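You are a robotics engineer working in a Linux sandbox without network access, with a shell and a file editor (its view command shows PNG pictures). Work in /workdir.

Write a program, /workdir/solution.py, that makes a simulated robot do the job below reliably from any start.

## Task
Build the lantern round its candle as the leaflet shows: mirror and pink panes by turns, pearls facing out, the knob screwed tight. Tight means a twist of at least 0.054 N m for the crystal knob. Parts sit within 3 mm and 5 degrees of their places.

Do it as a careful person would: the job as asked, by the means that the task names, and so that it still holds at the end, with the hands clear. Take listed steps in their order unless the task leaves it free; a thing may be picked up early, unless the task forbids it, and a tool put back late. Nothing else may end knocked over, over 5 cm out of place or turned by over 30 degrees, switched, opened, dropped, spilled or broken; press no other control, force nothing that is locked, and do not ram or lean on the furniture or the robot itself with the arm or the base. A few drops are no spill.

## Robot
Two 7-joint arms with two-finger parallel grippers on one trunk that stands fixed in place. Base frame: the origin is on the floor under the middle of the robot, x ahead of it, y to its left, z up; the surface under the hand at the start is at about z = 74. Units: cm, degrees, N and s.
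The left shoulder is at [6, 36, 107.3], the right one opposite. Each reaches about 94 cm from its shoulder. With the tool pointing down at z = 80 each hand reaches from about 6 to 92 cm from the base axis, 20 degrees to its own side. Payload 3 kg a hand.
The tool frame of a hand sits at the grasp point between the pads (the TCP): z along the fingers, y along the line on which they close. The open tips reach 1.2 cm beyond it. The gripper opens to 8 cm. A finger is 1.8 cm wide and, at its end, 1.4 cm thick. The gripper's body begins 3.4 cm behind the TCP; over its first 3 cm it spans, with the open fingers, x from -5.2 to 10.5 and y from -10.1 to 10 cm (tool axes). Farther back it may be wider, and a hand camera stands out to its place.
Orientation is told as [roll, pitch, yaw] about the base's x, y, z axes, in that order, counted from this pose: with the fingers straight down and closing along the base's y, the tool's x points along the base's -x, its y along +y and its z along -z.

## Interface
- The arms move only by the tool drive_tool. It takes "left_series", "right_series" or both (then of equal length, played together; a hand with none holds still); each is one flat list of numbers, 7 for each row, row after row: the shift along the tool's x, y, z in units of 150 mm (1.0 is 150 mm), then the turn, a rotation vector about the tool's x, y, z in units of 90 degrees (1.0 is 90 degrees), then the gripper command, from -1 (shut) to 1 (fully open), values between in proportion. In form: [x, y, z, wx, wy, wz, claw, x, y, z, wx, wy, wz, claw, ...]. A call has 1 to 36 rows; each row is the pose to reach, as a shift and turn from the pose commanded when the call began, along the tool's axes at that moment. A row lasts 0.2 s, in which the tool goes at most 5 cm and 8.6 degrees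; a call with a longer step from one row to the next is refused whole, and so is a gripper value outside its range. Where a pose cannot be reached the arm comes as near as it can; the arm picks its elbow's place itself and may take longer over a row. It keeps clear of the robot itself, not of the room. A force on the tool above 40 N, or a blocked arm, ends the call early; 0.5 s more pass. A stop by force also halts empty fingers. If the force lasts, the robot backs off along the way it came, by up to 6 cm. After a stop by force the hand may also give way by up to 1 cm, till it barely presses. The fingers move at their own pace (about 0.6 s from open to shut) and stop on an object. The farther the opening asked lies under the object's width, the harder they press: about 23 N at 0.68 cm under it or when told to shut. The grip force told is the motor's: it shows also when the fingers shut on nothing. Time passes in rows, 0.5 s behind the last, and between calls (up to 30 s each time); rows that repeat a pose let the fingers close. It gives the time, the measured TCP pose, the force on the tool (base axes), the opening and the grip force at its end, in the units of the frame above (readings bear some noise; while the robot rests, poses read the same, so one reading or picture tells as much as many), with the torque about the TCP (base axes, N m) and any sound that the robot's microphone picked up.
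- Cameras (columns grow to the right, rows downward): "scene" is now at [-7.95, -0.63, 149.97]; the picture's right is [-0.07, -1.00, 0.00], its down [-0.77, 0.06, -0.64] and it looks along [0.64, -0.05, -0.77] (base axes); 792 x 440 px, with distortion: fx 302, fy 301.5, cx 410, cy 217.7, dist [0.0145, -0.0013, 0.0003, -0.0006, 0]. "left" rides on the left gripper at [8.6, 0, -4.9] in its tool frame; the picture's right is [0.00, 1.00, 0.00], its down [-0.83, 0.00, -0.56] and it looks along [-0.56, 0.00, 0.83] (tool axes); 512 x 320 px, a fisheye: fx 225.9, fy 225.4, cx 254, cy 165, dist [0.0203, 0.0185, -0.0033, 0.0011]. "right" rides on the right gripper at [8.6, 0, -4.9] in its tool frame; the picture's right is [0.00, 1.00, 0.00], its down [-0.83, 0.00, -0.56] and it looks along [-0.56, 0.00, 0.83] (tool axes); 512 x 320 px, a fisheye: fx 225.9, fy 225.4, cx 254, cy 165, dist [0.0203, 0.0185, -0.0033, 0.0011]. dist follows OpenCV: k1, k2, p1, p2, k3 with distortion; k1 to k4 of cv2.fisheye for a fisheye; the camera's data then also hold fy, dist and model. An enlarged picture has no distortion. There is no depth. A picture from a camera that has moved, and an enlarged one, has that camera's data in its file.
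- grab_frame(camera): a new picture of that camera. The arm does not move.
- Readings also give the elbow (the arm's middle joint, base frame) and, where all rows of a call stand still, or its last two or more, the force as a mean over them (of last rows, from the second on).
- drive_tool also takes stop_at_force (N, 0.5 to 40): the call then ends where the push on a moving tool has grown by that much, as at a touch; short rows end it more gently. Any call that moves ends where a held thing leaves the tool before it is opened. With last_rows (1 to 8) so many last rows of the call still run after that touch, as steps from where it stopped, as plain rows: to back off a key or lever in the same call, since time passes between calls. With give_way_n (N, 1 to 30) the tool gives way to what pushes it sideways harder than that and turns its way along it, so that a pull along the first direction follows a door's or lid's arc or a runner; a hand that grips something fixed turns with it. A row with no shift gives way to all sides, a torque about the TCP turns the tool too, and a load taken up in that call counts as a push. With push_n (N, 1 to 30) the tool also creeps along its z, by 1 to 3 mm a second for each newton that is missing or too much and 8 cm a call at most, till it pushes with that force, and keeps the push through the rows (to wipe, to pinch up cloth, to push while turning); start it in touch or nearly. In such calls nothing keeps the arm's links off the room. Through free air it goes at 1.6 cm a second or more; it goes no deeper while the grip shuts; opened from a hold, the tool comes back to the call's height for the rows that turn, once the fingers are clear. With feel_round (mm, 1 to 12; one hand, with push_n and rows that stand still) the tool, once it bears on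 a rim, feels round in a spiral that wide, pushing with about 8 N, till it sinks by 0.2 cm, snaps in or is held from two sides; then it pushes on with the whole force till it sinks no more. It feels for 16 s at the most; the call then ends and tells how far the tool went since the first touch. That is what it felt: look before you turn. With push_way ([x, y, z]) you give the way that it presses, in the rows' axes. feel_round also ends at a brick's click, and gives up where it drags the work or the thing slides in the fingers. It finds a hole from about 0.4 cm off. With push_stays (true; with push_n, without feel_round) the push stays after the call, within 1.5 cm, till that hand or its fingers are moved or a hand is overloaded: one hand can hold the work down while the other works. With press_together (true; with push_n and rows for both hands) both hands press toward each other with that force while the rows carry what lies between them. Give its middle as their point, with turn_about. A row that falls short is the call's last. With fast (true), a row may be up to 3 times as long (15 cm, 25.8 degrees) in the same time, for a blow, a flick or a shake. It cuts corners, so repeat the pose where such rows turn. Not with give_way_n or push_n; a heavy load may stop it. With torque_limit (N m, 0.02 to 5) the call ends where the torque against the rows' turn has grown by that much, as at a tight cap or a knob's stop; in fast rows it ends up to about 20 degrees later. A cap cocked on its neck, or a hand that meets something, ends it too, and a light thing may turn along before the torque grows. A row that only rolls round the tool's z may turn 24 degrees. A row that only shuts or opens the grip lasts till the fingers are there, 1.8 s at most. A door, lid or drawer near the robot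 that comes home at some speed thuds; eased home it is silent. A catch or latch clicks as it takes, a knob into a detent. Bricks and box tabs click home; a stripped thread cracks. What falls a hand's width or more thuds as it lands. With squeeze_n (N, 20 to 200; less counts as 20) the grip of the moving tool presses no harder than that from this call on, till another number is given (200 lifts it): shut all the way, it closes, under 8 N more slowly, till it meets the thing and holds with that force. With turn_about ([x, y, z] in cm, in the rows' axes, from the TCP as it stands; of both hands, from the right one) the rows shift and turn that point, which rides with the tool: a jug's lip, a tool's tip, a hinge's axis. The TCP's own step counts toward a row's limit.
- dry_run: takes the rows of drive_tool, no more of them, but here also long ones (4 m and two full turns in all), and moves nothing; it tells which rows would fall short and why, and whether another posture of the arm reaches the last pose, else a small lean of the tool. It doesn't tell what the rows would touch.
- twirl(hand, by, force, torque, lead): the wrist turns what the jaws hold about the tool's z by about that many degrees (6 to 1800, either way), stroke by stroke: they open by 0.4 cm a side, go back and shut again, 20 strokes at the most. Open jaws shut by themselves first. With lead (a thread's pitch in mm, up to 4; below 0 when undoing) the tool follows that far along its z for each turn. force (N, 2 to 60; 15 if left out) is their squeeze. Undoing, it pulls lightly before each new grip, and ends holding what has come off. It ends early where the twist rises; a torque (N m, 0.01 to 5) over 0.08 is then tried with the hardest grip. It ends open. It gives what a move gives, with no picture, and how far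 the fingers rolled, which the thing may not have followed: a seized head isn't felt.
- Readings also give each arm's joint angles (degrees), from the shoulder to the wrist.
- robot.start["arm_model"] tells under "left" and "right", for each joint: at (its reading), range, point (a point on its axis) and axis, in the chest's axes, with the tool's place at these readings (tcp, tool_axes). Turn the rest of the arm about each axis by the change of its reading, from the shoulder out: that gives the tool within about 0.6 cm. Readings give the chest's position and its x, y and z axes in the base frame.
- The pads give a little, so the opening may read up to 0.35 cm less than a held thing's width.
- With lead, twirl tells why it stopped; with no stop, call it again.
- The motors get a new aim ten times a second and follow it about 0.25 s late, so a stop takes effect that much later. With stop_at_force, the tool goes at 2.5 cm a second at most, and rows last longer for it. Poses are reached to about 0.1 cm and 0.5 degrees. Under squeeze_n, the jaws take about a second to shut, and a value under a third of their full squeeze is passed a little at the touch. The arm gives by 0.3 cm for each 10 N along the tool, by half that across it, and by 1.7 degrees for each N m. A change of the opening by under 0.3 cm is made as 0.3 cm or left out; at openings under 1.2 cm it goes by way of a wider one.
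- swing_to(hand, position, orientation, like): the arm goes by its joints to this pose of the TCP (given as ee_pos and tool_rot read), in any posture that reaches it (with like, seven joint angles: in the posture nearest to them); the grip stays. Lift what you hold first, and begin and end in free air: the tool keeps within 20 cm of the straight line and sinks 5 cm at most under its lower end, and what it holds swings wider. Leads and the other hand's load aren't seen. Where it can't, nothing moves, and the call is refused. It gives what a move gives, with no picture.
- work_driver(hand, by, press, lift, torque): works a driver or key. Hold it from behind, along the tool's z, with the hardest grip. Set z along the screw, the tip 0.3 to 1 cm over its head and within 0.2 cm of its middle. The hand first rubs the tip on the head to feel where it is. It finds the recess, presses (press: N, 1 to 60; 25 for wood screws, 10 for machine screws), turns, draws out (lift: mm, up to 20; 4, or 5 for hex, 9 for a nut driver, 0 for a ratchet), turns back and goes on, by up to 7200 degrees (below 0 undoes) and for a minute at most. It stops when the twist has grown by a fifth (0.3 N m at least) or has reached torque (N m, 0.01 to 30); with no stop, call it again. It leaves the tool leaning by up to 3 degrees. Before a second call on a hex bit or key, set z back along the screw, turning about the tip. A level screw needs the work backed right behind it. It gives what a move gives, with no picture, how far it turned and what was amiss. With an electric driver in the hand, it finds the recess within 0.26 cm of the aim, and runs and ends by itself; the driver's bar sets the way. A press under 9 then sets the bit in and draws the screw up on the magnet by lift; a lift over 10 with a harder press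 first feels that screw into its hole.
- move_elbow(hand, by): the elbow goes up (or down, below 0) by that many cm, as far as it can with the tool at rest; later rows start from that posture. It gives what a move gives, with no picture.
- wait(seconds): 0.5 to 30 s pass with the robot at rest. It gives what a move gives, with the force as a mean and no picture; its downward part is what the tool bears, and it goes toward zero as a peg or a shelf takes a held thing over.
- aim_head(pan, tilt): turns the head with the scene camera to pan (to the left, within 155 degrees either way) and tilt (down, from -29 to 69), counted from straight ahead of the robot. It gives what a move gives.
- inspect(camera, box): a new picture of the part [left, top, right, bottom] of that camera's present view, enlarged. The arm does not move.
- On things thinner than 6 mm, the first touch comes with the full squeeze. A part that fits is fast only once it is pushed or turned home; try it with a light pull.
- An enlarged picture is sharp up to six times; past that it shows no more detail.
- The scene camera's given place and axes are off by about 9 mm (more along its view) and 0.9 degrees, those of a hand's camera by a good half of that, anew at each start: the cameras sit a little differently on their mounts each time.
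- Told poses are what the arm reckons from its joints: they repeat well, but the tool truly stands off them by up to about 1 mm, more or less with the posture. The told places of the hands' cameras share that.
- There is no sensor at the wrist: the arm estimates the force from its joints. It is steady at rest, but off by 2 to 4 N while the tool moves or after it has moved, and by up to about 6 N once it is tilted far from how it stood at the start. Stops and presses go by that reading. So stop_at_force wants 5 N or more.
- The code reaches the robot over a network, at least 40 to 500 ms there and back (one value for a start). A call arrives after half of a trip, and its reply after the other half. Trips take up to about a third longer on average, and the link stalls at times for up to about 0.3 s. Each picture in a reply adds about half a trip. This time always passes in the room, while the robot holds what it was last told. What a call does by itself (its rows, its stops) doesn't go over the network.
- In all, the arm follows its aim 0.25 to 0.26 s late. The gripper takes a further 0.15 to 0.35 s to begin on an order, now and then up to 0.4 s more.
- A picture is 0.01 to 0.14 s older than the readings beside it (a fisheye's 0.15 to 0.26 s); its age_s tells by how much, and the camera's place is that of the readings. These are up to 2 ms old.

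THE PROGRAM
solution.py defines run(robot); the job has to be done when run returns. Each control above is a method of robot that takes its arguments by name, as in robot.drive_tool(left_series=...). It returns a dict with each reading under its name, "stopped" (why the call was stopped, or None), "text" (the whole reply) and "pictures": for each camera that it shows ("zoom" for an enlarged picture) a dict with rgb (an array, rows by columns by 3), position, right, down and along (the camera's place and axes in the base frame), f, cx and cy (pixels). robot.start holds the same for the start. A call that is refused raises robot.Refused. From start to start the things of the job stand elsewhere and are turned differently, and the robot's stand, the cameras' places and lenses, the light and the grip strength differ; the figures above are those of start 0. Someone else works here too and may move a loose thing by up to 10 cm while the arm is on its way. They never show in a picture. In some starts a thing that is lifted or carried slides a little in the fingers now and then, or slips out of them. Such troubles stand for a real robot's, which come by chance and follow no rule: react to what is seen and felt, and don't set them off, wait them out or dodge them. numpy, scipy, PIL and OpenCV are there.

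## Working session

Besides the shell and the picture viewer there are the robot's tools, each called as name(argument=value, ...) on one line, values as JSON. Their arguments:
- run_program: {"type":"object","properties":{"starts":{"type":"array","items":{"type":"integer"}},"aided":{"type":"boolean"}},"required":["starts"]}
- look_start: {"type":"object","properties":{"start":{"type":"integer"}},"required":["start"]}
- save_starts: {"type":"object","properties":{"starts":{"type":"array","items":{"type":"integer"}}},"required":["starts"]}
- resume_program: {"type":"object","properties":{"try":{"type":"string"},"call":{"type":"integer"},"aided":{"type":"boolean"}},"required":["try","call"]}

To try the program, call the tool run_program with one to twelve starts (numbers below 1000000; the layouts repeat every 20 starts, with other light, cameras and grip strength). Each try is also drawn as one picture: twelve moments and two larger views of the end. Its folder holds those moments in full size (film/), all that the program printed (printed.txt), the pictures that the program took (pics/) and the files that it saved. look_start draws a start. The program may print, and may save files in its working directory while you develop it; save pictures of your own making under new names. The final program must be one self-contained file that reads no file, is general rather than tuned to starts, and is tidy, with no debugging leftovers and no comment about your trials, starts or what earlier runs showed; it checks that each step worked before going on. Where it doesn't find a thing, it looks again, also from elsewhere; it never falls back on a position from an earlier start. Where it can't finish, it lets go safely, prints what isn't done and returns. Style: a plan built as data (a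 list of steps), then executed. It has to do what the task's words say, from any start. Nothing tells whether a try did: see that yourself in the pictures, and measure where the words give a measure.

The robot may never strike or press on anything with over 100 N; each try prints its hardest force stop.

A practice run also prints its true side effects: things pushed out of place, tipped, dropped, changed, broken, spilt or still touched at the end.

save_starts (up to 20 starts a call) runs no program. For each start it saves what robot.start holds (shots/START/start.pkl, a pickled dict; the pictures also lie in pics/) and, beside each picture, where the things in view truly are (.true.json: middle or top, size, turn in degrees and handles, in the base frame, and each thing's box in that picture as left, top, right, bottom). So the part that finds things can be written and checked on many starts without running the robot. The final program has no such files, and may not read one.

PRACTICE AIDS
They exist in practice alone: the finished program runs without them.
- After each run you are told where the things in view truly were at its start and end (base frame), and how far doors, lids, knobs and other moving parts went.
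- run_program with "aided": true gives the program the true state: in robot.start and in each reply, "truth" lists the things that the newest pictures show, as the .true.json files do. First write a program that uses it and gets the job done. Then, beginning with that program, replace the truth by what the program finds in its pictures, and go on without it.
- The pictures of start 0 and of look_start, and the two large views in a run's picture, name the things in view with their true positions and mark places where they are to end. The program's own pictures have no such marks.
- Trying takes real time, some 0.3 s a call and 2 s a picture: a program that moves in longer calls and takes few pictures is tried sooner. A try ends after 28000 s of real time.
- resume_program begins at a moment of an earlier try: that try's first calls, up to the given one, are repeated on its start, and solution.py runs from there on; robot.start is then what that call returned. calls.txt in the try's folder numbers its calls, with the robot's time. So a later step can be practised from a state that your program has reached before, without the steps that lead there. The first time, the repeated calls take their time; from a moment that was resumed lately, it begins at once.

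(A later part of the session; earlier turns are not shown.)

```bash
cd /workdir && sed -n 350,700p src/5_job.py
```

```text
        self.release(hand)

    def base_for(self, kind):
        return next(part for part in self.frame.cargo() if part.kind == "roof") if kind == "knob" else self.frame

    def measure_load(self, hand, base):
        way, load = FITTING[hand.load.kind], hand.load
        hand.load = replace(load, pose=load.pose @ shift(z=-way.slide / 2))
        doubt = np.add(way.sway, (0, 0, way.slide / 2, 0, 0, 0))
        try:
            base, held = self.measure(hand, base, replace(hand.load.carried(hand.tool), doubt=doubt))
        finally:
            hand.load = load
        if base.kind == "frame":
            self.things["frame"] = base
        if base.share < STILL_THERE:
            raise Trouble(f"the {base.kind} is no longer where it was")
        if held.share < ENOUGH[held.kind]:
            raise Trouble(f"the {held.kind} does not hang in the fingers as it should")
        return base, held

    def insert(self, hand, seats):
        """Measure the load over one of its seats, lower it there and let go."""
        kind, way, gripped = hand.load.kind, FITTING[hand.load.kind], np.linalg.inv(hand.load.pose)
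        base = self.base_for(kind)
        deepest = min((self.frame.pose @ seat @ gripped for seat in seats), key=hand.strain)
        seat = between(base.pose, deepest @ hand.load.pose)
        self.make_room(hand, base.place, within=21)
        hand.travel(shift(z=way.hover) @ deepest, self.cruise, rest=1)
        self.check_grip(hand)
        self.watch(self.other(hand), seats[0])
        for _ in range(4):
            self.check_grip(hand)
            base, held = self.measure_load(hand, base)
            goal = base.pose @ seat @ between(held.pose, hand.tool)
            over = lifted(goal, hand.tool[2, 3])
            off, lean = apart(over, hand.tool)
            hand.move(over, pace=1, rest=1)
            if off < 0.35 and np.radians(lean) * held.shape.size < 0.24:
                break
        else:
            raise Trouble(f"the {kind} does not keep still over its place")
        self.fitter = hand
        beyond = max(0, goal[2, 3] - deepest[2, 3]) + 0.4
        high = hand.feel(shift(z=-beyond) @ goal, beyond + 0.2, pace=0.3 if kind == "knob" else 0.5) - beyond
        self.check_grip(hand)
        if high > way.seated:
            raise Trouble(f"the {kind} stuck {high:.1f} cm over its place")
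        self.release(hand)

    def sits(self, kind, seat):
        """Whether the cameras show a part on its seat."""
        hand, pose = self.fitter, self.frame.pose @ seat
        hand.move(lifted(hand.aim, max(pose[2, 3] + SHAPES[kind].high + 7, self.cruise - 2)), rest=1)
        self.watch(self.other(hand), seat)
        base = self.base_for(kind)
        seen, part = self.measure(hand, base, Part(kind, pose, FITTING[kind].play))
        off, lean = apart(between(seen.pose, part.pose), between(base.pose, pose))
        return part.share >= ENOUGH[kind] - 0.1 and off < 0.3 and lean < 5

    def build_in(self, kind, seats, fetch):
        """Fetch a part, put it on one of its seats (in the frame's own frame) and see that it sits."""
        last = self.frame
        if last.share < STILL_THERE:
            self.find("frame")
            self.number_sides(heading(last.pose[:, 0]), last.riders)
        if self.loaded() or not (self.fitter and self.sits(kind, seats[0])):
            self.fitter = None
            hand = self.loaded() or fetch([self.frame.pose @ seat for seat in seats])
            self.insert(hand if hand.load.kind == kind else self.hand_over(hand), seats)
            if not self.sits(kind, seats[0]):
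                raise Trouble(f"the {kind} does not show in its place")
        self.things["frame"] = replace(self.frame, riders=(*self.frame.riders, Part(kind, seats[0])))
        self.fitter = None

    # ---- the steps

    def survey(self):
        for kind, places in self.sightings(("frame", "stand", "candle", "roof")).items():
            self.leads[kind] = places[0]

    def calibrate(self, side):
        hand = next(hand for hand in self.hands if hand.side == side)
        frame, views, frames = self.find("frame", hand), [], []
        for turned, pitch in CAMERA_POSES:
            view = self.look_from(hand, frame.hull(3), turned + self.variation, pitch, distance=29)
            seen = home_in([view], frame.loosened(0.5, (0.5, 2, 3)))
            if seen.share >= ENOUGH["frame"]:
                views, frames = views + [view], frames + [seen]
        if len(views) < 4:
            raise Trouble("too few pictures show the frame")
        level_doubt = 0.3 if self.other(hand).camera.doubt else 0.02
        error, pose, discord = measure_camera(views, frames, self.level, level_doubt)
        if discord > 4:
            raise Trouble("the pictures of the frame disagree")
        hand.camera.error, hand.camera.doubt, self.level = error, 0, pose[2, 3]
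        self.things["frame"] = replace(frame, pose=pose)
        self.number_sides(heading(frame.place - self.hand_for(self.leads["stand"]).shoulder) - 30)

    def fit_candle(self):
        def fetch(goals):
            candle = self.find("candle")
            if self.clearing is None:
                self.clearing = self.leads["knob"] = candle.place - CANDLE_HEIGHT / 2 * Z
            if candle.kind == "candle":
                return self.take([candle], [CANDLE_GRASP], goals)
            self.find("roof")       # the hand has to go low, and must keep clear of it
            return self.take([candle], [FALLEN_CANDLE_GRASP])

        seats = [shift(z=FLOOR + CANDLE_HEIGHT / 2) @ turn(z=yaw) for yaw in range(0, 360, 60)]
        self.build_in("candle", seats, fetch)

    def read_stand(self):
        """Find the stand and tell for each slot what pane is in it, and which way its pearls face."""
        stand = self.find("stand")
        self.forget("stand")
        hand = self.hand_for(stand.place)
        along = wrap(heading(stand.pose[:, 0]) - hand.easy_yaw(stand.place), 180) * hand.sign
        turns = np.clip(along + np.array([75, 0, -75]) + self.variation, -145, 145)
        views = [self.look_from(hand, stand.hull(2), turned, -8, distance=34) for turned in turns]
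        stand = home_in(views, stand.loosened(0.4))
        if stand.share < STILL_THERE:
            raise Trouble("the stand is no longer where it was")
        panes = [read_slot(views, stand, slot) for slot in STAND_SLOTS]
        self.things["stand"] = replace(stand, riders=tuple(pane for pane in panes if pane))

    def way_out(self, hand, stray):
        """The tool pose and the shift with which a lying pane is best slid away from what is beside it."""
        def freedom(way):
            path = [shift(*share * way) @ stray.pose for share in (0.2, 0.5, 1)]
            near_edge = max(0, WORK_X[0] + 14 - path[-1][0, 3])
            return sum(min(3, room(pose, [over], near)) for pose in path) - near_edge - 0.05 * path[-1][0, 3]

        near, over = self.obstacles(stray), (-PANE_WIDTH / 2, PANE_WIDTH / 2, -3, 0, -PANE_HEIGHT / 2, PANE_HEIGHT / 2)
        for way in sorted((5 * toward(angle) for angle in range(0, 360, 10)), key=freedom)[:-9:-1]:
            swept = np.vstack([near - share * way for share in np.linspace(0, 1, 4)])
            tools = [tool for tool in stray.pose @ PRESS_GRASP.tools if self.has_room(tool, PRESS_GRASP, swept)]
            if tools and tilt_of(stray.pose) > 60:
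                return min(tools, key=lambda tool: self.effort(hand, tool, swept)), shift(*way)
        raise Blocked(f"no hand can get at the {stray.kind}")

    def draw_out(self, stray):
        hand = self.hand_for(stray.place)
        tool, slide = self.way_out(hand, stray)
        self.make_room(hand, stray.place)
        hand.gap = 0
        hand.travel(shift(z=2.5) @ tool, self.cruise)
        if hand.feel(shift(z=-0.8) @ tool, 0.2, pace=0.3) < 1.6:
            hand.drive(hand.path(slide @ hand.aim, 0.4), push_n=6)
        hand.aim = hand.tool
        hand.move(shift(z=3) @ hand.aim, pace=1.5)

    def take_stray(self, name):
        for _ in range(4):
            stray = self.find(name)     # on its pearls it lies askew, but the jaws have to stay level
            stray = replace(stray, pose=stray.pose @ turn(z=heading(stray.pose[2]) + 90))
            try:
                return self.take([stray, replace(stray, pose=stray.pose @ turn(y=180))], [FALLEN_PANE_GRASP])
            except Blocked:
                self.draw_out(stray)
        raise Blocked(f"the fallen {name} does not come free")

    def fetch_pane(self, name, goals):
        """Take a pane that has been dropped, if there is room for that, or else one from the stand."""
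        def standing():
            return [pane for pane in self.things["stand"].cargo() if pane.kind == name]

        def dropped():
            return name in self.leads and len(standing()) < wanted

        wanted = 3 - sum(rider.kind == name for rider in self.frame.riders)
        if "stand" not in self.things:
            self.read_stand()
        elif len(standing()) != wanted and not (dropped() and self.examine(name, next(self.places_to_look(name)))):
            self.read_stand()
        try:
            if dropped():
                return self.take_stray(name)
        except Blocked:
            if not standing():
                raise
        if not standing():
            raise Trouble(f"no {name} is left in the stand")
        return self.take(standing(), [PANE_GRASP], goals, guide=self.things["stand"])

    def fit_pane(self, name, side):
        seat = turn(z=30 + 60 * side) @ shift(GROOVE, 0, FLOOR + PANE_HEIGHT / 2) @ turn(z=90)
        self.build_in(name, [seat], lambda goals: self.fetch_pane(name, goals))

    def fit_roof(self):
        seats = [shift(z=ROOF_LEVEL) @ turn(z=yaw) for yaw in range(0, 360, 60)]
        self.build_in("roof", seats, lambda goals: self.take([self.find("roof")], [ROOF_GRASP], goals))

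    def upright_knob(self):
        """Find the knob; a lying one is laid ready on the clearing and stood up there."""
        def lying(yaw):
            return shift(*self.clearing + 1.3 * Z) @ turn(z=yaw) @ LYING

        def stood(yaw):
            return shift(*self.clearing + (KNOB_FOOT + 0.05) * Z) @ turn(z=yaw) @ turn(y=STOOD_LEAN)

        hand, grip = self.hand_for(self.clearing), SLANT_GRASP.tools[0]
        near = np.vstack([part.skin() for part in with_riders(self.others("knob"))])
        ready = lying(min(range(0, 360, 10),
                          key=lambda yaw: sum(self.effort(hand, pose(yaw) @ grip, near) for pose in (lying, stood))))
        for _ in range(5):
            knob = self.find("knob")
            if tilt_of(knob.pose) < 45:
                return knob
            off, turned = apart(knob.pose, ready)
            if off < 2 and turned < 30:
                hand = self.take([knob], [SLANT_GRASP])
                self.put_down(hand, stood(heading(knob.pose[:, 2])) @ grip)
            else:
                hand = self.take([knob], HIGH_GRASPS, [ready])
                self.put_down(hand, ready @ np.linalg.inv(hand.load.pose))
            self.leads["knob"] = self.clearing
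        raise Trouble("the knob does not stay upright")

    def fit_knob(self):
        hand = self.loaded()
        if hand and hand.grasp is not KNOB_GRASP:
            self.put_down(hand, hand.source)
        seats = [shift(z=ROOF_LEVEL + THREAD) @ KNOB_SEAT @ turn(z=yaw) for yaw in range(0, 360, 30)]
        self.build_in("knob", seats, lambda goals: self.take([self.upright_knob()], [KNOB_GRASP], goals))

    def knob_height(self, hand):
        """Measure from above the knob on its stud; returns the roof and how far the knob is from its seat."""
        roof = self.base_for("knob")
        place = carry(roof.pose, place_of(KNOB_SEAT))
        hand.travel(tool_at(place + 4.5 * Z, hand.easy_yaw(place)), self.cruise - 1.5, rest=1)
        self.watch(self.other(hand), KNOB_SEAT)
        halfway = Part("knob", roof.pose @ KNOB_SEAT @ shift(z=THREAD / 2), (0.2, 0.2, 0.7, 0, 0, 0))
        roof, knob = self.measure(hand, roof, halfway)
        if roof.share < STILL_THERE or knob.share < ENOUGH["knob"]:
            raise Trouble("the knob does not show on its stud")
        return roof, between(roof.pose @ KNOB_SEAT, knob.pose)[2, 3]

    def tighten(self):
        hand = min(self.hands, key=lambda hand: span(place_of(hand.tool), self.frame.place))
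        hand.gap, stopped = KNOB_GRASP.gap, False
        for _ in range(8):
            roof, height = self.knob_height(hand)
            tool = placed(hand.aim, carry(roof.pose @ KNOB_SEAT, (0, 0, height + 0.1)))
            if hand.feel(tool, 0.3) > 0.5:
                raise Trouble("the fingers met something over the knob")
            if stopped and height < 0.2 and self.resists(hand):
                return
            reply = self.link.call("twirl", hand=hand.side, by=1200, force=15, torque=1.3 * TIGHT,
                                   lead=10 * THREAD_PITCH)
            hand.aim, stopped = hand.tool, bool(reply["stopped"])
            hand.fingers(KNOB_GRASP.gap)
        raise Trouble("the knob does not come tight")

    @staticmethod
    def resists(hand):
        """Try the knob with a slow turn; whether it stands more than the twist that counts as tight."""
        hand.fingers(0)
        held = hand.opening > KNOB_GRASP.widths[0] - 0.15
        reply = hand.drive([hand.aim @ turn(z=angle) for angle in np.arange(0.5, 12, 0.5)], torque_limit=1.6 * TIGHT)
        hand.fingers(KNOB_GRASP.gap)
        return held and "torque" in (reply["stopped"] or "")

    def clear(self):
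        for hand in self.hands:
            self.park(hand)

    # ---- when a step fails

    def recover(self):
        """Get both hands up into free air; one without a sound grip opens first."""
        for hand in self.hands:
            hand.aim = hand.tool
            try:
                if hand.load:
                    self.check_grip(hand)
            except Trouble as trouble:
                print(f"  {trouble}")
            try:
                if not hand.load and hand.gap < FULL_OPENING:
                    self.release(hand)
                if hand.aim[2, 3] < self.cruise - 3:
                    hand.move(lifted(hand.aim, self.cruise), pace=2, leeway=5)
            except Trouble as trouble:
                print(f"  {trouble}")

    def give_up(self):
        """Put back what is held and take the hands away."""
        try:
            if self.loaded():
                self.put_down(self.loaded(), self.loaded().source)
            self.clear()
        except Trouble as trouble:
            print(f"  {trouble}")


@dataclass(frozen=True)
class Step:
    text: str
    action: object
    arguments: tuple = ()
    tries: int = 5


PLAN = [
    Step("look the table over", Job.survey),
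    Step("measure how the right camera sits", Job.calibrate, ("right",), 3),
    Step("measure how the left camera sits", Job.calibrate, ("left",), 3),
    Step("stand the candle in the ring", Job.fit_candle),
    # Side 0 is the farthest from the arm by the stand. The far sides come first, while there is a choice of panes.
    *(Step(f"slide a mirror pane into side {side}", Job.fit_pane, ("mirror pane", side)) for side in (1, 5, 3)),
    *(Step(f"slide a pink pane into side {side}", Job.fit_pane, ("pink pane", side)) for side in (0, 2, 4)),
    Step("put the roof on", Job.fit_roof),
    Step("set the knob on the stud", Job.fit_knob),
    Step("screw the knob tight", Job.tighten, (), 3),
    Step("take the hands away", Job.clear),
]


def perform(job, step):
    """Try a step till it has worked; returns whether it has."""
    for job.setbacks in range(step.tries):
        try:
            step.action(job, *step.arguments)
            return True
        except Trouble as trouble:
            print(f"  {step.text}: {trouble}")
            job.recover()
            if isinstance(trouble, Blocked):
                break
    return False


def run(robot):
    job, steps, postponed = Job(robot), list(PLAN), []
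    while steps:
        step = steps.pop(0)
        alike = sum(other.action is step.action for other in steps)
        if perform(job, step):
            print(f"Done: {step.text}")
        elif alike and step not in postponed and not job.loaded():      # its like may clear the way for it
            postponed.append(step)
            steps.insert(alike, step)
        else:
            job.give_up()
            print("Not done: " + "; ".join(step.text for step in (step, *steps)))
            return
```

```bash
cd /workdir && cat src/2_shapes.py
```

```text
# ------------------------------------------------------------------ the parts

TABLE = 74.0            # about; the hand cameras measure it
MAT = 1.0               # thickness of the mat under candle, roof and knob
PLATE, FLOOR = 1.0, 1.2     # rim of the frame's base plate, and the level that candle and panes stand on
POST_TOP = 10.0
GROOVE = 4.8            # from the frame's axis to the middle of a pane
CANDLE_RADIUS, CANDLE_HEIGHT, FLAME_HEIGHT = 2.25, 7.15, 1.55
PANE_WIDTH, PANE_HEIGHT, PANE_THICKNESS = 4.6, 10.6, 0.32
PEARL_HEIGHTS = (-1.8, 0, 1.8)      # over the pane's middle
STAND_TOP, STAND_FLOOR = 2.6, 0.6
STAND_SLOTS = [(x, y) for y in (-6, 0, 6) for x in (-4, 4)]
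EAVE = 2.8              # the roof's frame lies at its eaves, this far over its foot
ROOF_LEVEL = 12.0       # of the eaves, on the lantern
BOSS_WIDTH, BOSS_FOOT, BOSS_TOP, STUD_TOP = 2.8, 2.2, 4.0, 4.9
BALL_RADIUS, COLLAR_RADIUS, KNOB_FOOT = 1.37, 0.88, 2.35    # the knob's frame lies in its ball
KNOB_LEAN = 80.0        # of a knob that lies on its side
# Boxes in the tool frame (from and to in x, y and z), a little larger than what they stand for.
PALM = [(-2.2, 2.2, -10.3, 10.3, -10.5, -3.3), (-5.4, 0, -1.8, 1.8, -8.2, -4.1)]
HAND_BODY = [*PALM, (0, 10.6, -1.5, 1.5, -10, -4.4), (-8, 5, -8, 8, -30, -10.5)]      # with camera and wrist


def circle(radius, z, count):
    angles = np.linspace(0, 2 * np.pi, count, endpoint=False)
    points = np.c_[radius * np.cos(angles), radius * np.sin(angles), np.full(count, float(z))]
    return points, np.c_[-np.sin(angles), np.cos(angles), np.zeros(count)]


def drum(radius, *heights):
    return np.vstack([circle(radius, z, 8)[0] for z in heights])


def hexagon(apothem, z):
    return circle(apothem / np.cos(np.pi / 6), z, 6)[0]


def rectangle(x, y, width, depth, z):
    return np.array([(x + a * width / 2, y + b * depth / 2, z) for a, b in ((-1, -1), (1, -1), (1, 1), (-1, 1))])


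class Shape:
    """A part's edges in its own frame, and the convex solids that hide some of them.

    An edge sample is a row of point, direction and contrast. Contrast is 1 where the picture
    gets brighter across the edge, -1 where it gets darker and 0 where that is not known.
    """

    def __init__(self, radius, low, high, rests=(), slack=(0, 0, 0), blur=0.035):
        self.radius, self.low, self.high, self.size = radius, low, high, max(radius, -low, high)
        self.rests = rests          # the ways in which it may stand or lie on the table
        self.slack = slack          # how far its height, tilt and yaw may be from the nearest of those
        self.blur = blur            # how far its true edges may be from the samples
        self.thin = False           # it is known by its outline alone, which tells nothing from the side
        self.samples, self.filling = np.zeros((0, 7)), np.zeros((0, 3))
        self.solids, self.cylinders, self.balls = [], [], []

    @cached_property
    def skin(self):
        """The points that a hand has to keep clear of."""
        return np.r_[self.samples[:, :3], self.filling]

    @staticmethod
    def rows(points, directions, contrast=0):
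        return np.c_[points, np.broadcast_to(directions, points.shape), np.full(len(points), contrast)]

    def line(self, start, end, count, contrast=0):
        start, end = np.array(start, float), np.array(end, float)
        points = start + (0.05 + 0.9 * (np.arange(count)[:, None] + 0.5) / count) * (end - start)
        self.samples = np.r_[self.samples, self.rows(points, unit(end - start), contrast)]

    def loop(self, corners, spacing):
        for start, end in zip(corners, np.roll(corners, -1, 0)):
            self.line(start, end, max(1, round(np.linalg.norm(end - start) / spacing)))

    def ring(self, radius, z, count, pose=np.eye(4)):
        points, directions = circle(radius, z, count)
        self.samples = np.r_[self.samples, self.rows(carry(pose, points), directions @ pose[:3, :3].T)]

    def edges(self, eye):
        """The samples that an eye at this place sees, the outlines of round forms included."""
        if self.thin and abs(unit(eye)[1]) < 0.15:
            return self.samples[:0]
        rows = [self.samples]
        for radius, low, high, count in self.cylinders:
            spread = np.degrees(np.arccos(min(1, radius / (np.hypot(*eye[:2]) + 1e-9))))
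            for side in (spread, -spread):
                foot = radius * toward(heading(eye) + side)
                rows.append(self.rows(foot + np.linspace(low, high, count)[:, None] * Z, Z))
        for centre, radius, count, cut in self.balls:
            sight = unit(eye - centre)
            across = unit(np.cross(sight, X if abs(sight[0]) < 0.9 else Y))
            axes = np.array([across, np.cross(sight, across), sight])
            ahead = radius ** 2 / np.linalg.norm(eye - centre)
            points, directions = circle(np.sqrt(radius ** 2 - ahead ** 2), ahead, count)
            outline = self.rows(centre + points @ axes, directions @ axes)
            rows.append(outline[outline[:, :3] @ cut[:3] < cut[3]])
        rows = np.vstack(rows)
        return rows[~hidden(rows[:, :3], eye, self.solids)]


def frame_shape():
    """Six posts on a plate; each post is an inner and an outer lip with a groove between."""
    shape = Shape(6.9, 0, POST_TOP, [turn(z=yaw) for yaw in range(0, 60, 6)], (0.1, 0, 5))
    inner, outer, gap = 4.3, 5.305, 1.9
    for side in range(6):
        def at(out, along, z, side=side):
            return carry(turn(z=30 + 60 * side), (out, along, z))
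        for way in (1, -1):
            for out, count, contrast in ((inner, 3, 1), (4.43, 3, -1), (5.17, 5, 1), (outer, 5, -1)):
                shape.line(at(out, way * gap, POST_TOP), at(out, way * out * TAN30, POST_TOP), count, contrast * way)
            for out, top, count in ((inner, 9.8, 8), (outer, 9.8, 8), (4.615, 9.1, 4), (4.99, 9.1, 4)):
                shape.line(at(out, way * gap, PLATE + 0.3), at(out, way * gap, top), count)
            shape.line(at(outer, way * gap, PLATE), at(outer, way * outer * TAN30, PLATE), 2)
            corners = ((inner, gap), (outer, gap), (outer, outer * TAN30), (inner, inner * TAN30))
            shape.solids.append(prism([at(out, way * along, 0) for out, along in corners], PLATE, POST_TOP))
        shape.line(at(outer, outer * TAN30, PLATE + 0.3), at(outer, outer * TAN30, 9.8), 8)
    shape.loop(hexagon(6.0, PLATE), 0.6)
    shape.ring(2.64, 1.55, 24)
    return shape


def stand_shape():
    shape = Shape(12.0, 0, STAND_TOP, [turn(z=yaw) for yaw in range(0, 180, 4)], (0.1, 0, 4))
    shape.loop(rectangle(0, 0, 16, 18, STAND_TOP), 0.5)
    for x, y in STAND_SLOTS:
        shape.loop(rectangle(x, y, 4.72, 0.4, STAND_TOP), 0.8)
    shape.solids.append(block(-8, 8, -9, 9, 0, STAND_TOP))
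    shape.filling = fill(-8, 8, -9, 9, STAND_TOP - 1, STAND_TOP)
    return shape


def candle_shape(fallen=False):
    """The candle's frame lies in the middle of its wax."""
    half = CANDLE_HEIGHT / 2
    lying = [shift(z=CANDLE_RADIUS) @ turn(z=yaw) @ turn(x=-90) for yaw in range(0, 360, 10)]
    rests = [shift(z=level) @ rest for level in (MAT, 0) for rest in (lying if fallen else [shift(z=half)])]
    shape = Shape(CANDLE_RADIUS, -half, half + FLAME_HEIGHT, rests, (0.5, 8, 8) if fallen else (0.3, 0, 0), 0.07)
    shape.ring(CANDLE_RADIUS, half - 0.03, 48)
    shape.ring(CANDLE_RADIUS - 0.01, -half, 48)
    shape.cylinders.append((CANDLE_RADIUS + 0.01, 0.3 - half, half - 0.3, 20))
    if fallen:      # the flame tells the ends apart
        shape.cylinders.append((0.42, half + 0.35, half + 0.85, 8))
    shape.solids.append(prism(circle(CANDLE_RADIUS, 0, 16)[0], -half, half))
    return shape


def pane_shape(outline=True, mirror=False):
    """The pane's frame lies in its middle, x along its width; the pearls are on its -y face."""
    half_x, half_y, half_z = PANE_WIDTH / 2, PANE_THICKNESS / 2, PANE_HEIGHT / 2
    shape, upright = Shape(half_x, -half_z, half_z), turn(x=90)
    for y in (-half_y, half_y):
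        if outline:
            shape.loop(carry(upright, rectangle(0, 0, PANE_WIDTH, PANE_HEIGHT, -y)), 0.4)
        if mirror:
            shape.loop(carry(upright, rectangle(0, 0, PANE_WIDTH - 1.2, PANE_HEIGHT - 1.2, -y)), 0.8)
    for z in PEARL_HEIGHTS:
        shape.ring(0.49, half_y, 16, shift(z=z) @ upright)
        shape.balls.append((np.array([0, -0.06, z]), 0.5, 28, np.array([0, 1, 0, -half_y - 0.03])))
        shape.solids.append(np.r_[np.c_[STAR, 0.43 + STAR @ (0, -0.06, z)], [[0, 1, 0, -half_y + 0.03]]])
    if mirror:
        shape.solids.append(block(-half_x, half_x, -half_y, half_y, -half_z, half_z))
    return shape


def fallen_pane_shape(mirror=False):
    """A pane with either face up, flat or aslant, its lower end on the table or on the stand."""
    ways = [(0, 90), (0, 72), (0, 48), (STAND_TOP, 90), (STAND_TOP, 37), (STAND_TOP, 18)]
    rests = [shift(z=level + PANE_THICKNESS / 2 + PANE_HEIGHT / 2 * np.cos(np.radians(tilt)))
             @ turn(z=yaw) @ turn(x=-tilt) for level, tilt in ways for yaw in range(0, 180 if tilt == 90 else 360, 8)]
    shape, upright = Shape(PANE_WIDTH / 2, -PANE_HEIGHT / 2, PANE_HEIGHT / 2, rests, (0.8, 12, 5), 0.05), turn(x=90)
    for less in (0, 1.2) if mirror else (0,):
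        shape.loop(carry(upright, rectangle(0, 0, PANE_WIDTH - less, PANE_HEIGHT - less, PANE_THICKNESS / 2)), 0.4)
    for z in () if mirror else PEARL_HEIGHTS:
        shape.ring(0.49, 0, 20, shift(z=z) @ upright)
    shape.thin = True
    return shape


def roof_shape():
    rests = [shift(z=EAVE + 0.6 * MAT) @ turn(z=yaw) for yaw in range(0, 60, 6)]
    shape = Shape(6.9, -EAVE, STUD_TOP, rests, (0.8, 11, 5))
    eaves, foot, top = hexagon(5.91, 0), hexagon(BOSS_WIDTH / 2, BOSS_FOOT), hexagon(BOSS_WIDTH / 2, BOSS_TOP)
    shape.loop(eaves, 0.45)
    shape.loop(foot, 0.45)
    shape.loop(top, 0.25)
    for eave, low, high in zip(eaves, foot, top):
        shape.line(eave, low, 8)
        shape.line(low, high, 4)
        shape.line(eave, eave - 2.0 * Z, 4)
    shape.cylinders.append((0.295, BOSS_TOP + 0.1, STUD_TOP - 0.3, 4))
    slopes = unit(np.cross(np.roll(eaves, -1, 0) - eaves, foot - eaves))
    body = np.r_[prism(eaves, -2.2, BOSS_FOOT), np.c_[slopes, (slopes * eaves).sum(1)]]
    shape.solids += [body, prism(top, BOSS_FOOT, BOSS_TOP)]
    return shape


def knob_shape():
    upright = [shift(z=KNOB_FOOT)]
    lying = [shift(z=1.3) @ turn(z=yaw) @ turn(y=KNOB_LEAN) for yaw in range(0, 360, 15)]
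    rests = [shift(z=height) @ rest for height in (MAT, 0) for rest in upright + lying]
    shape = Shape(1.6, -KNOB_FOOT, BALL_RADIUS, rests, (0.25, 0, 12), blur=0.07)
    shape.balls.append((np.zeros(3), BALL_RADIUS, 48, np.array([0, 0, -1, 1.05])))
    shape.cylinders.append((COLLAR_RADIUS, 0.1 - KNOB_FOOT, -1.3, 10))
    shape.ring(COLLAR_RADIUS - 0.01, -KNOB_FOOT, 36)
    shape.solids += [prism(circle(COLLAR_RADIUS, 0, 16)[0], -KNOB_FOOT, -1.0),
                     np.c_[STAR, np.full(len(STAR), 0.88 * BALL_RADIUS)]]
    return shape


def finger_boxes(opening):
    pieces = [(1.0, -0.05, 1.55, -0.8, 1.3), (1.1, 0.8, 2.3, -2.0, -0.5), (1.2, 1.3, 2.9, -3.4, -1.5)]
    return [(-x, x, *sorted(way * (opening / 2 + y) for y in (inner, outer)), low, high)
            for x, inner, outer, low, high in pieces for way in (1, -1)]


SHAPES = {
    "frame": frame_shape(), "stand": stand_shape(), "candle": candle_shape(), "roof": roof_shape(),
    "knob": knob_shape(), "mirror pane": pane_shape(mirror=True), "pink pane": pane_shape(),
    "pearls": pane_shape(outline=False), "fallen candle": candle_shape(fallen=True),
    "fallen mirror pane": fallen_pane_shape(mirror=True), "fallen pink pane": fallen_pane_shape(),
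}


def forms_of(name):
    """The kinds as which a thing may be found on the table."""
    return [kind for kind, shape in SHAPES.items() if kind.endswith(name) and shape.rests]


@dataclass(eq=False)
class Part:
    """A part, its pose and how well the pictures bear that pose out."""
    kind: str
    pose: np.ndarray
    doubt: tuple = (0,) * 6     # of the pose, along and about the part's level axes
    riders: tuple = ()          # the parts that sit in or on it, with poses in its own frame
    share: float = 0.0          # of its visible edge samples, those that lie on an edge in the pictures
    count: int = 0              # visible edge samples

    @property
    def shape(self):
        return SHAPES[self.kind]

    @property
    def name(self):
        return self.kind.replace("fallen ", "")

    @property
    def place(self):
        return place_of(self.pose)

    @property
    def axes(self):
        """A level frame at the part, turned as the part is."""
        return shift(*self.place) @ turn(z=heading(self.pose[:, 0]))

    def carried(self, pose):
        return replace(self, pose=pose @ self.pose)

    def nudged(self, six):
        return self.carried(self.axes @ nudge(six) @ np.linalg.inv(self.axes))

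    def cargo(self):
        return [rider.carried(self.pose) for rider in self.riders]

    def solids(self):
        return carry_solids(self.pose, self.shape.solids) + solids_of(self.cargo())

    def hull(self, margin=0.0):
        """Points on a drum round the part."""
        shape, up = self.shape, min(margin, 2)
        return carry(self.pose, drum(shape.radius + margin, shape.low - up, shape.high + up))

    def skin(self):
        return carry(self.pose, self.shape.skin)

    def loosened(self, aside, slack=None):
        """The part with the doubt of one that may have slid so far over the table."""
        up, tilt, yaw = self.shape.slack if slack is None else slack
        return replace(self, doubt=(aside, aside, up, tilt, tilt, yaw))


def solids_of(parts):
    return [solid for part in parts for solid in part.solids()]


def with_riders(parts):
    return [each for part in parts for each in (part, *part.cargo())]
```

```bash
cd /workdir && cat src/3_vision.py
```

```text
# ------------------------------------------------------------------ vision

BINS = 12               # edge directions that the search tells apart
RIM_CONTRAST = 1.25     # a mirror's rim is brighter than the stand, and this much brighter than its own border
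PEARL_EVIDENCE = 0.15   # the least search score of pearls that are there
WORK_X, WORK_Y = (24, 84), (-62, 56)        # the part of the table that the hands can work on


def camera_pose(picture):
    axes = np.array([picture["right"], picture["down"], picture["along"]]).T
    pose = shift(*picture["position"])
    pose[:3, :3] = Rotation.from_matrix(axes).as_matrix()
    return pose


class Camera:
    """A camera's lens, and how it truly sits compared with what is told."""

    def __init__(self, name, picture):
        self.name, self.lens, self.error = name, picture, np.eye(4)
        self.doubt = 1.5        # of the places that it sees, till its error has been measured

    def box(self, told, points):
        """The part of the plain picture that shows these points."""
        lens, k = self.lens, self.lens["dist"]
        x, y, z = carry(np.linalg.inv(told @ self.error), points).T
        off = np.hypot(x, y) + 1e-9
        if lens["model"] == "fisheye":
            angle = np.arctan2(off, z)
            scale = angle * np.polyval([k[3], k[2], k[1], k[0], 1], angle ** 2) / off
        else:
            scale = np.polyval([k[1], k[0], 1], (off / z) ** 2) / z
        pixels = np.c_[lens["cx"] + lens["f"] * x * scale, lens["cy"] + lens["fy"] * y * scale]
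        size = np.array(lens["rgb"].shape[1::-1])
        low = np.clip(pixels.min(0), 0, size - 24)
        return [int(edge) for edge in (*low, *np.clip(pixels.max(0), low + 24, size))]


class View:
    """An enlarged picture, with the solids that stood in the way when it was taken."""

    def __init__(self, picture, camera, screens=()):
        self.camera, self.told, self.screens = camera, camera_pose(picture), list(screens)
        self.focal, self.centre = picture["f"], np.array([picture["cx"], picture["cy"]])
        self.rgb = picture["rgb"]
        self.size = np.array(self.rgb.shape[1::-1])
        self.image = cv2.GaussianBlur(16 * np.sqrt(self.rgb.astype(np.float32) + 8), (0, 0), 0.8)
        dx, dy = (cv2.Sobel(self.image, cv2.CV_32F, *order) / 8 for order in ((1, 0), (0, 1)))
        best = (dx * dx + dy * dy).argmax(2)[..., None]
        dx, dy = (np.take_along_axis(slope, best, 2)[..., 0] for slope in (dx, dy))
        self.steepness, self.angle = np.hypot(dx, dy), np.arctan2(dy, dx)
        self.grain = 2.5 * np.median(self.steepness) + 0.3      # slopes below this may be mere noise
        self.maps, self.fresh = {}, np.ones(self.angle.shape, np.uint8)

    @property
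    def pose(self):
        return self.told @ self.camera.error

    def pixels(self, points):
        """Where points given in the camera's own frame show."""
        return self.centre + self.focal * points[..., :2] / np.maximum(points[..., 2:], 0.1)

    def scale(self, place):
        """Pixels to a centimetre at a place."""
        return self.focal / np.linalg.norm(place - place_of(self.pose))

    def colours(self, points):
        at = self.pixels(carry(np.linalg.inv(self.pose), points)).astype(np.float32)
        return cv2.remap(self.rgb, at[None, :, 0], at[None, :, 1], cv2.INTER_LINEAR)[0]

    def outline(self, shape, pose, screens=()):
        """A part's visible samples, their places in the camera's frame and their picture normals."""
        eye, seen = place_of(self.pose), between(self.pose, pose)
        rows = shape.edges(carry(np.linalg.inv(pose), eye))
        rows = rows[~hidden(carry(pose, rows[:, :3]), eye, [*self.screens, *screens])]
        points = carry(seen, rows[:, :3])
        along = unit(self.pixels(carry(seen, rows[:, :3] + 0.01 * rows[:, 3:6])) - self.pixels(points))
        return rows, points, np.c_[-along[:, 1], along[:, 0]]

    def blot_out(self, parts):
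        """Leave out from now on the edges of parts that are known, and all that shows of the frame."""
        for part in with_riders(parts):
            _, points, normals = self.outline(part.shape, part.pose)
            size = 0.3 * self.scale(part.place)
            for middle, along in zip(self.pixels(points), size * normals[:, ::-1] * (-1, 1)):
                cv2.line(self.fresh, (middle - along).astype(int), (middle + along).astype(int), 0, max(2, int(size)))
            if part.kind == "frame":
                corners = self.pixels(carry(np.linalg.inv(self.pose), part.hull())).astype(np.int32)
                cv2.fillConvexPoly(self.fresh, cv2.convexHull(corners), 0)
        return self

    def edge_maps(self, spread):
        """For each direction, the evidence of an edge within so many pixels, less the clutter there."""
        if not self.maps:
            strength = self.fresh * np.clip((self.steepness - self.grain) / (self.steepness + 2 * self.grain), 0, 1)
            self.maps[0] = [strength * np.cos(self.angle - b * np.pi / BINS) ** 16 for b in range(BINS)]
        if spread not in self.maps:
            disc = cv2.getStructuringElement(cv2.MORPH_ELLIPSE, (2 * spread + 1,) * 2)
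            maps = np.array([cv2.dilate(layer, disc) for layer in self.maps[0]])
            maps[:, [0, -1]] = maps[:, :, [0, -1]] = 0
            self.maps[spread] = maps - 0.6 * maps.mean(0)
        return self.maps[spread]

    def nearest_edges(self, pixels, normals, contrast, reach):
        """How far along its normal each sample finds an edge, and that edge's strength."""
        steps = np.arange(-reach - 1, reach + 1.01, 0.5)
        profile = 0
        for aside in (-1.5, 0, 1.5):
            start = pixels + aside * np.c_[-normals[:, 1], normals[:, 0]]
            at = (start[:, None] + steps[:, None] * normals[:, None]).astype(np.float32)
            profile += cv2.remap(self.image, at[..., 0], at[..., 1], cv2.INTER_LINEAR,
                                 borderMode=cv2.BORDER_REPLICATE) / 3
        slope, steps = profile[:, 2:] - profile[:, :-2], steps[2:-2]
        size = np.sqrt((slope ** 2).mean(2)) * (contrast[:, None] * slope.mean(2) >= 0)
        before, here, after = size[:, :-2], size[:, 1:-1], size[:, 2:]
        merit = (here >= before) * (here > after) * np.sqrt(here) * np.exp(-(steps / reach) ** 2)
        pick = np.arange(len(pixels)), merit.argmax(1)
        fine = 0.25 * (before - after)[pick] / np.minimum((before - 2 * here + after)[pick], -1e-6)
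        return steps[pick[1]] + fine, here[pick] * (merit[pick] > 0)


def search(views, shape, poses, offsets, cell, screens=(), samples=160):
    """Try each pose moved by each offset; returns (score, pose) of each pose's best offset, best first."""
    found = []
    for pose in poses:
        scores = np.zeros(len(offsets))
        for view in views:
            _, points, normals = view.outline(shape, pose, screens)
            if len(points) < 12:
                continue
            some = np.unique(np.linspace(0, len(points) - 1, samples).astype(int))
            maps = view.edge_maps(max(1, round(0.6 * cell * view.scale(place_of(pose)))))
            bins = np.round(np.arctan2(*normals[some].T[::-1]) / np.pi * BINS).astype(np.int32) % BINS
            moves = (offsets @ view.pose[:3, :3]).astype(np.float32)
            x, y, z = (moves[:, None, k] + points[some, k].astype(np.float32) for k in range(3))
            zoom = np.float32(view.focal) / np.maximum(z, 0.1)
            column, row = (np.clip(side * zoom + np.float32(middle + 0.5), 0, size - 1).astype(np.int32)
                           for side, middle, size in zip((x, y), view.centre, view.size))
            scores += maps.take((bins * view.size[1] + row) * view.size[0] + column).mean(1) / len(views)
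        found.append((scores.max(), shift(*offsets[scores.argmax()]) @ pose))
    return sorted(found, key=lambda item: -item[0])


def edge_terms(view, part, screens, reach):
    """Rows of miss, weight, tolerance and hit limit (pixels), then slopes by the part's and the camera's pose."""
    rows, points, normals = view.outline(part.shape, part.pose, screens)
    pixels = view.pixels(points)
    inside = ((pixels > 4) & (pixels < view.size - 5)).all(1)
    inside[inside] = view.fresh[tuple(pixels[inside].round().astype(int).T[::-1])]
    rows, points, normals, pixels = rows[inside], points[inside], normals[inside], pixels[inside]
    if not len(rows):
        return np.zeros((0, 16))
    scale = view.scale(part.place)
    reach = max(2, round(max(reach, 1.5 * part.shape.blur) * scale))
    offset, strength = view.nearest_edges(pixels, normals, rows[:, 6], reach)
    pull = np.c_[normals, -(normals * points[:, :2]).sum(1) / points[:, 2]] * view.focal / points[:, 2:]
    push = pull @ between(view.pose, part.axes)[:3, :3]
    arms = carry(between(part.axes, part.pose), rows[:, :3])
    limits = np.tile([reach / 4, max(1.0, part.shape.blur * scale)], (len(rows), 1))
    return np.c_[-offset, np.minimum(strength / 6, 1) * (strength > 0.6 * view.grain), limits,
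                 push, np.radians(np.cross(arms, push)), -pull, np.radians(np.cross(pull, points))]


def fit(views, parts, screens=(), reach=0.2, camera=None, camera_doubt=(0,) * 6):
    """Pull the parts' poses (and one camera's error) onto the pictures' edges, each within its doubt."""
    parts = [replace(part) for part in parts]
    doubt = np.concatenate([*(part.doubt for part in parts), camera_doubt]).astype(float)
    free, total = doubt > 0, np.zeros(len(doubt))
    stiffness = (3 / doubt[free]) ** 2
    for width in np.r_[np.geomspace(reach, 0.06, 5), 0.05, 0.05] if free.any() else [0.06]:
        others = [part.cargo() + parts[:index] + parts[index + 1:] for index, part in enumerate(parts)]
        blocks = []
        for (index, part), view in product(enumerate(parts), views):
            terms = edge_terms(view, part, [*screens, *solids_of(others[index])], width)
            slopes = np.zeros((len(terms), len(doubt)))
            slopes[:, 6 * index:6 * index + 6] = terms[:, 4:10]
            slopes[:, -6:] = terms[:, 10:] * (view.camera is camera)
            blocks.append(np.c_[np.full(len(terms), index), terms[:, :4], slopes[:, free]])
        rows = np.vstack(blocks)
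        (owner, misses, weights, tolerance, limit), slopes = rows[:, :5].T, rows[:, 5:]
        step = np.zeros(len(doubt))
        for _ in range(6):
            left = misses + slopes @ step[free]
            trust = weights / (tolerance ** 2 + left ** 2)
            step[free] = -np.linalg.solve(slopes.T @ (slopes * trust[:, None]) + np.diag(stiffness),
                                          slopes.T @ (trust * misses) + stiffness * total[free])
        total += step
        for index, part in enumerate(parts):
            part.pose = part.nudged(step[6 * index:6 * index + 6]).pose
            hits = ((np.abs(left) < limit) & (weights > 0))[owner == index]
            part.share, part.count = hits.sum() / max(12, len(hits)), len(hits)
        if camera:
            camera.error = camera.error @ nudge(step[-6:])
    return parts


def home_in(views, part, screens=()):
    """Search the part's doubt from coarse to fine, then fit it."""
    shape, doubt = part.shape, np.add(part.doubt, max(view.camera.doubt for view in views))
    cell = max(0.1, doubt[:3].max() / 8, np.radians(doubt[3:].max()) * shape.size / 4)
    offsets, turned = np.zeros(3), np.zeros(3)
    reach, covers = doubt[:3], [*screens, *solids_of(part.cargo())]
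    while True:
        for _ in range(2):
            steps = np.degrees(cell / shape.size) * np.vstack([np.zeros(3), *(k * np.eye(3) for k in (1, -1, 2, -2))])
            turns = [step for step in turned + steps if (np.abs(step) <= doubt[3:] + 1e-6).all()]
            tried = offsets + grid(reach, cell)
            tried = tried[(np.abs(tried) <= doubt[:3] + cell / 2).all(1)]
            poses = [part.nudged((0, 0, 0, *step)).pose for step in turns]
            best = search(views, shape, poses, tried @ part.axes[:3, :3].T, cell, covers)[0][1]
            offsets, turned = np.split(six_of(between(part.axes, best @ between(part.pose, part.axes))), 2)
            reach = np.full(3, 3 * cell)
        if cell <= 0.1:
            return fit(views, [replace(part, pose=best, doubt=doubt)], screens, 0.15)[0]
        cell = max(0.1, cell / 2)
        reach = np.full(3, 4 * cell)


def fit_pair(views, anchor, part):
    """Fit two parts to one hand's pictures of each and the other hand's picture of both.

    The arms' reckonings differ a little, so the other hand's camera is first moved till it sees
    the anchor where the first one does.
    """
    anchor, seen = (home_in(some, anchor, part.solids()) for some in (views[:-1], views[-1:]))
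    camera = views[-1].camera = copy(views[-1].camera)
    camera.error = between(views[-1].told, anchor.pose @ between(seen.pose, views[-1].pose))
    part = home_in(views[1:], part, anchor.solids())
    return fit(views, [anchor, part], reach=0.1, camera=camera, camera_doubt=np.repeat((0.05, 0.1), 3))


def identify(views, kind, place, screens=()):
    """The pose of a part that rests near a place on the table, in whichever way fits the pictures best."""
    shape = SHAPES[kind]
    poses = [shift(*place) @ rest for rest in shape.rests]
    found = search(views, shape, poses, grid((2, 2, 0), 0.25), 0.25)
    parts = [home_in(views, Part(kind, pose).loosened(0.6), screens) for _, pose in found[:3]]
    return max(parts, key=lambda part: search(views, shape, [part.pose], np.zeros((1, 3)), 0.1)[0][0])


def read_slot(views, stand, slot):
    """The pane in a slot of the stand, with its pose in the stand's frame; None if the slot is empty."""
    def brightness(view, y, z):
        return view.colours(carry(pose, np.linspace((-2, y, z), (2, y, z), 15))).min(1) + 1.0

    def pearliness(pose):
        view = min(views, key=lambda view: between(pose, view.pose)[1, 3])
        return search([view], SHAPES["pearls"], [pose], grid((0.1, 0.1, 0.1), 0.1), 0.1)[0][0]

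    middle = stand.pose @ shift(*slot, STAND_FLOOR + PANE_HEIGHT / 2)
    pose = max((middle, middle @ turn(z=180)), key=pearliness)
    wood = carry(stand.pose, np.linspace((0, -8, STAND_TOP), (0, 8, STAND_TOP), 17))
    over_wood, over_border = [], []
    for view in views:
        face = np.sign(between(pose, view.pose)[1, 3]) * PANE_THICKNESS / 2
        rim = brightness(view, 0, PANE_HEIGHT / 2)
        over_wood.append(rim / np.median(view.colours(wood).mean(1)))
        over_border.append(np.median(rim / brightness(view, face, PANE_HEIGHT / 2 - 0.32)))
    if np.median(over_wood) > 1 and max(over_border) > RIM_CONTRAST:
        return Part("mirror pane", between(stand.pose, pose))
    return Part("pink pane", between(stand.pose, pose)) if pearliness(pose) > PEARL_EVIDENCE else None


def measure_camera(views, frames, level, level_doubt):
    """From the poses at which one camera's pictures show the frame: the camera's error, the frame's
    pose, and how far the pictures disagree on it (in multiples of what the arm's reckoning explains)."""
    seen = [between(view.pose, frame.pose) for view, frame in zip(views, frames)]
    start = shift(*frames[0].place[:2], level) @ turn(z=heading(frames[0].pose[:, 0]))

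    def standing(guess):
        return start @ shift(*guess[6:9]) @ turn(z=guess[9])

    def misses(guess):
        poses = [view.told @ nudge(guess[:6]) @ pose for view, pose in zip(views, seen)]
        offsets = [six_of(between(standing(guess), pose)) / (0.05, 0.05, 0.05, 0.2, 0.2, 0.1) for pose in poses]
        return np.r_[np.ravel(offsets), guess[:6], guess[8] / level_doubt]

    best = least_squares(misses, np.zeros(10), loss="soft_l1")
    return nudge(best.x[:6]), standing(best.x), np.abs(best.fun[:-7]).max()


def scan(views, kind, middle, reach):
    """The likeliest poses (with scores) of a part that rests on the table within reach of a place."""
    shape, level = SHAPES[kind], middle[2]
    low, high = np.clip([middle[:2] - reach, middle[:2] + reach], *np.transpose([WORK_X, WORK_Y]))
    counts = np.ceil((high - low + 0.1) / (views[0].pose[2, 3] - level) * 4)
    tile, cell = (high - low) / counts, np.clip(shape.radius / 6, 0.25, 0.5)
    found = []
    for index in product(*map(np.arange, counts)):
        poses = [shift(*low + tile * np.add(index, 0.5), level) @ rest for rest in shape.rests]
        found += search(views, shape, poses, grid((*tile / 2, 0), cell), cell, samples=120)[:2]
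    return found


def likeliest(found, count=3):
    """The best poses among some (score, pose) pairs that lie well apart."""
    kept = []
    for _, pose in sorted(found, key=lambda item: -item[0]):
        if all(apart(pose, other)[0] > 2 for other in kept):
            kept.append(pose)
    return kept[:count]
```

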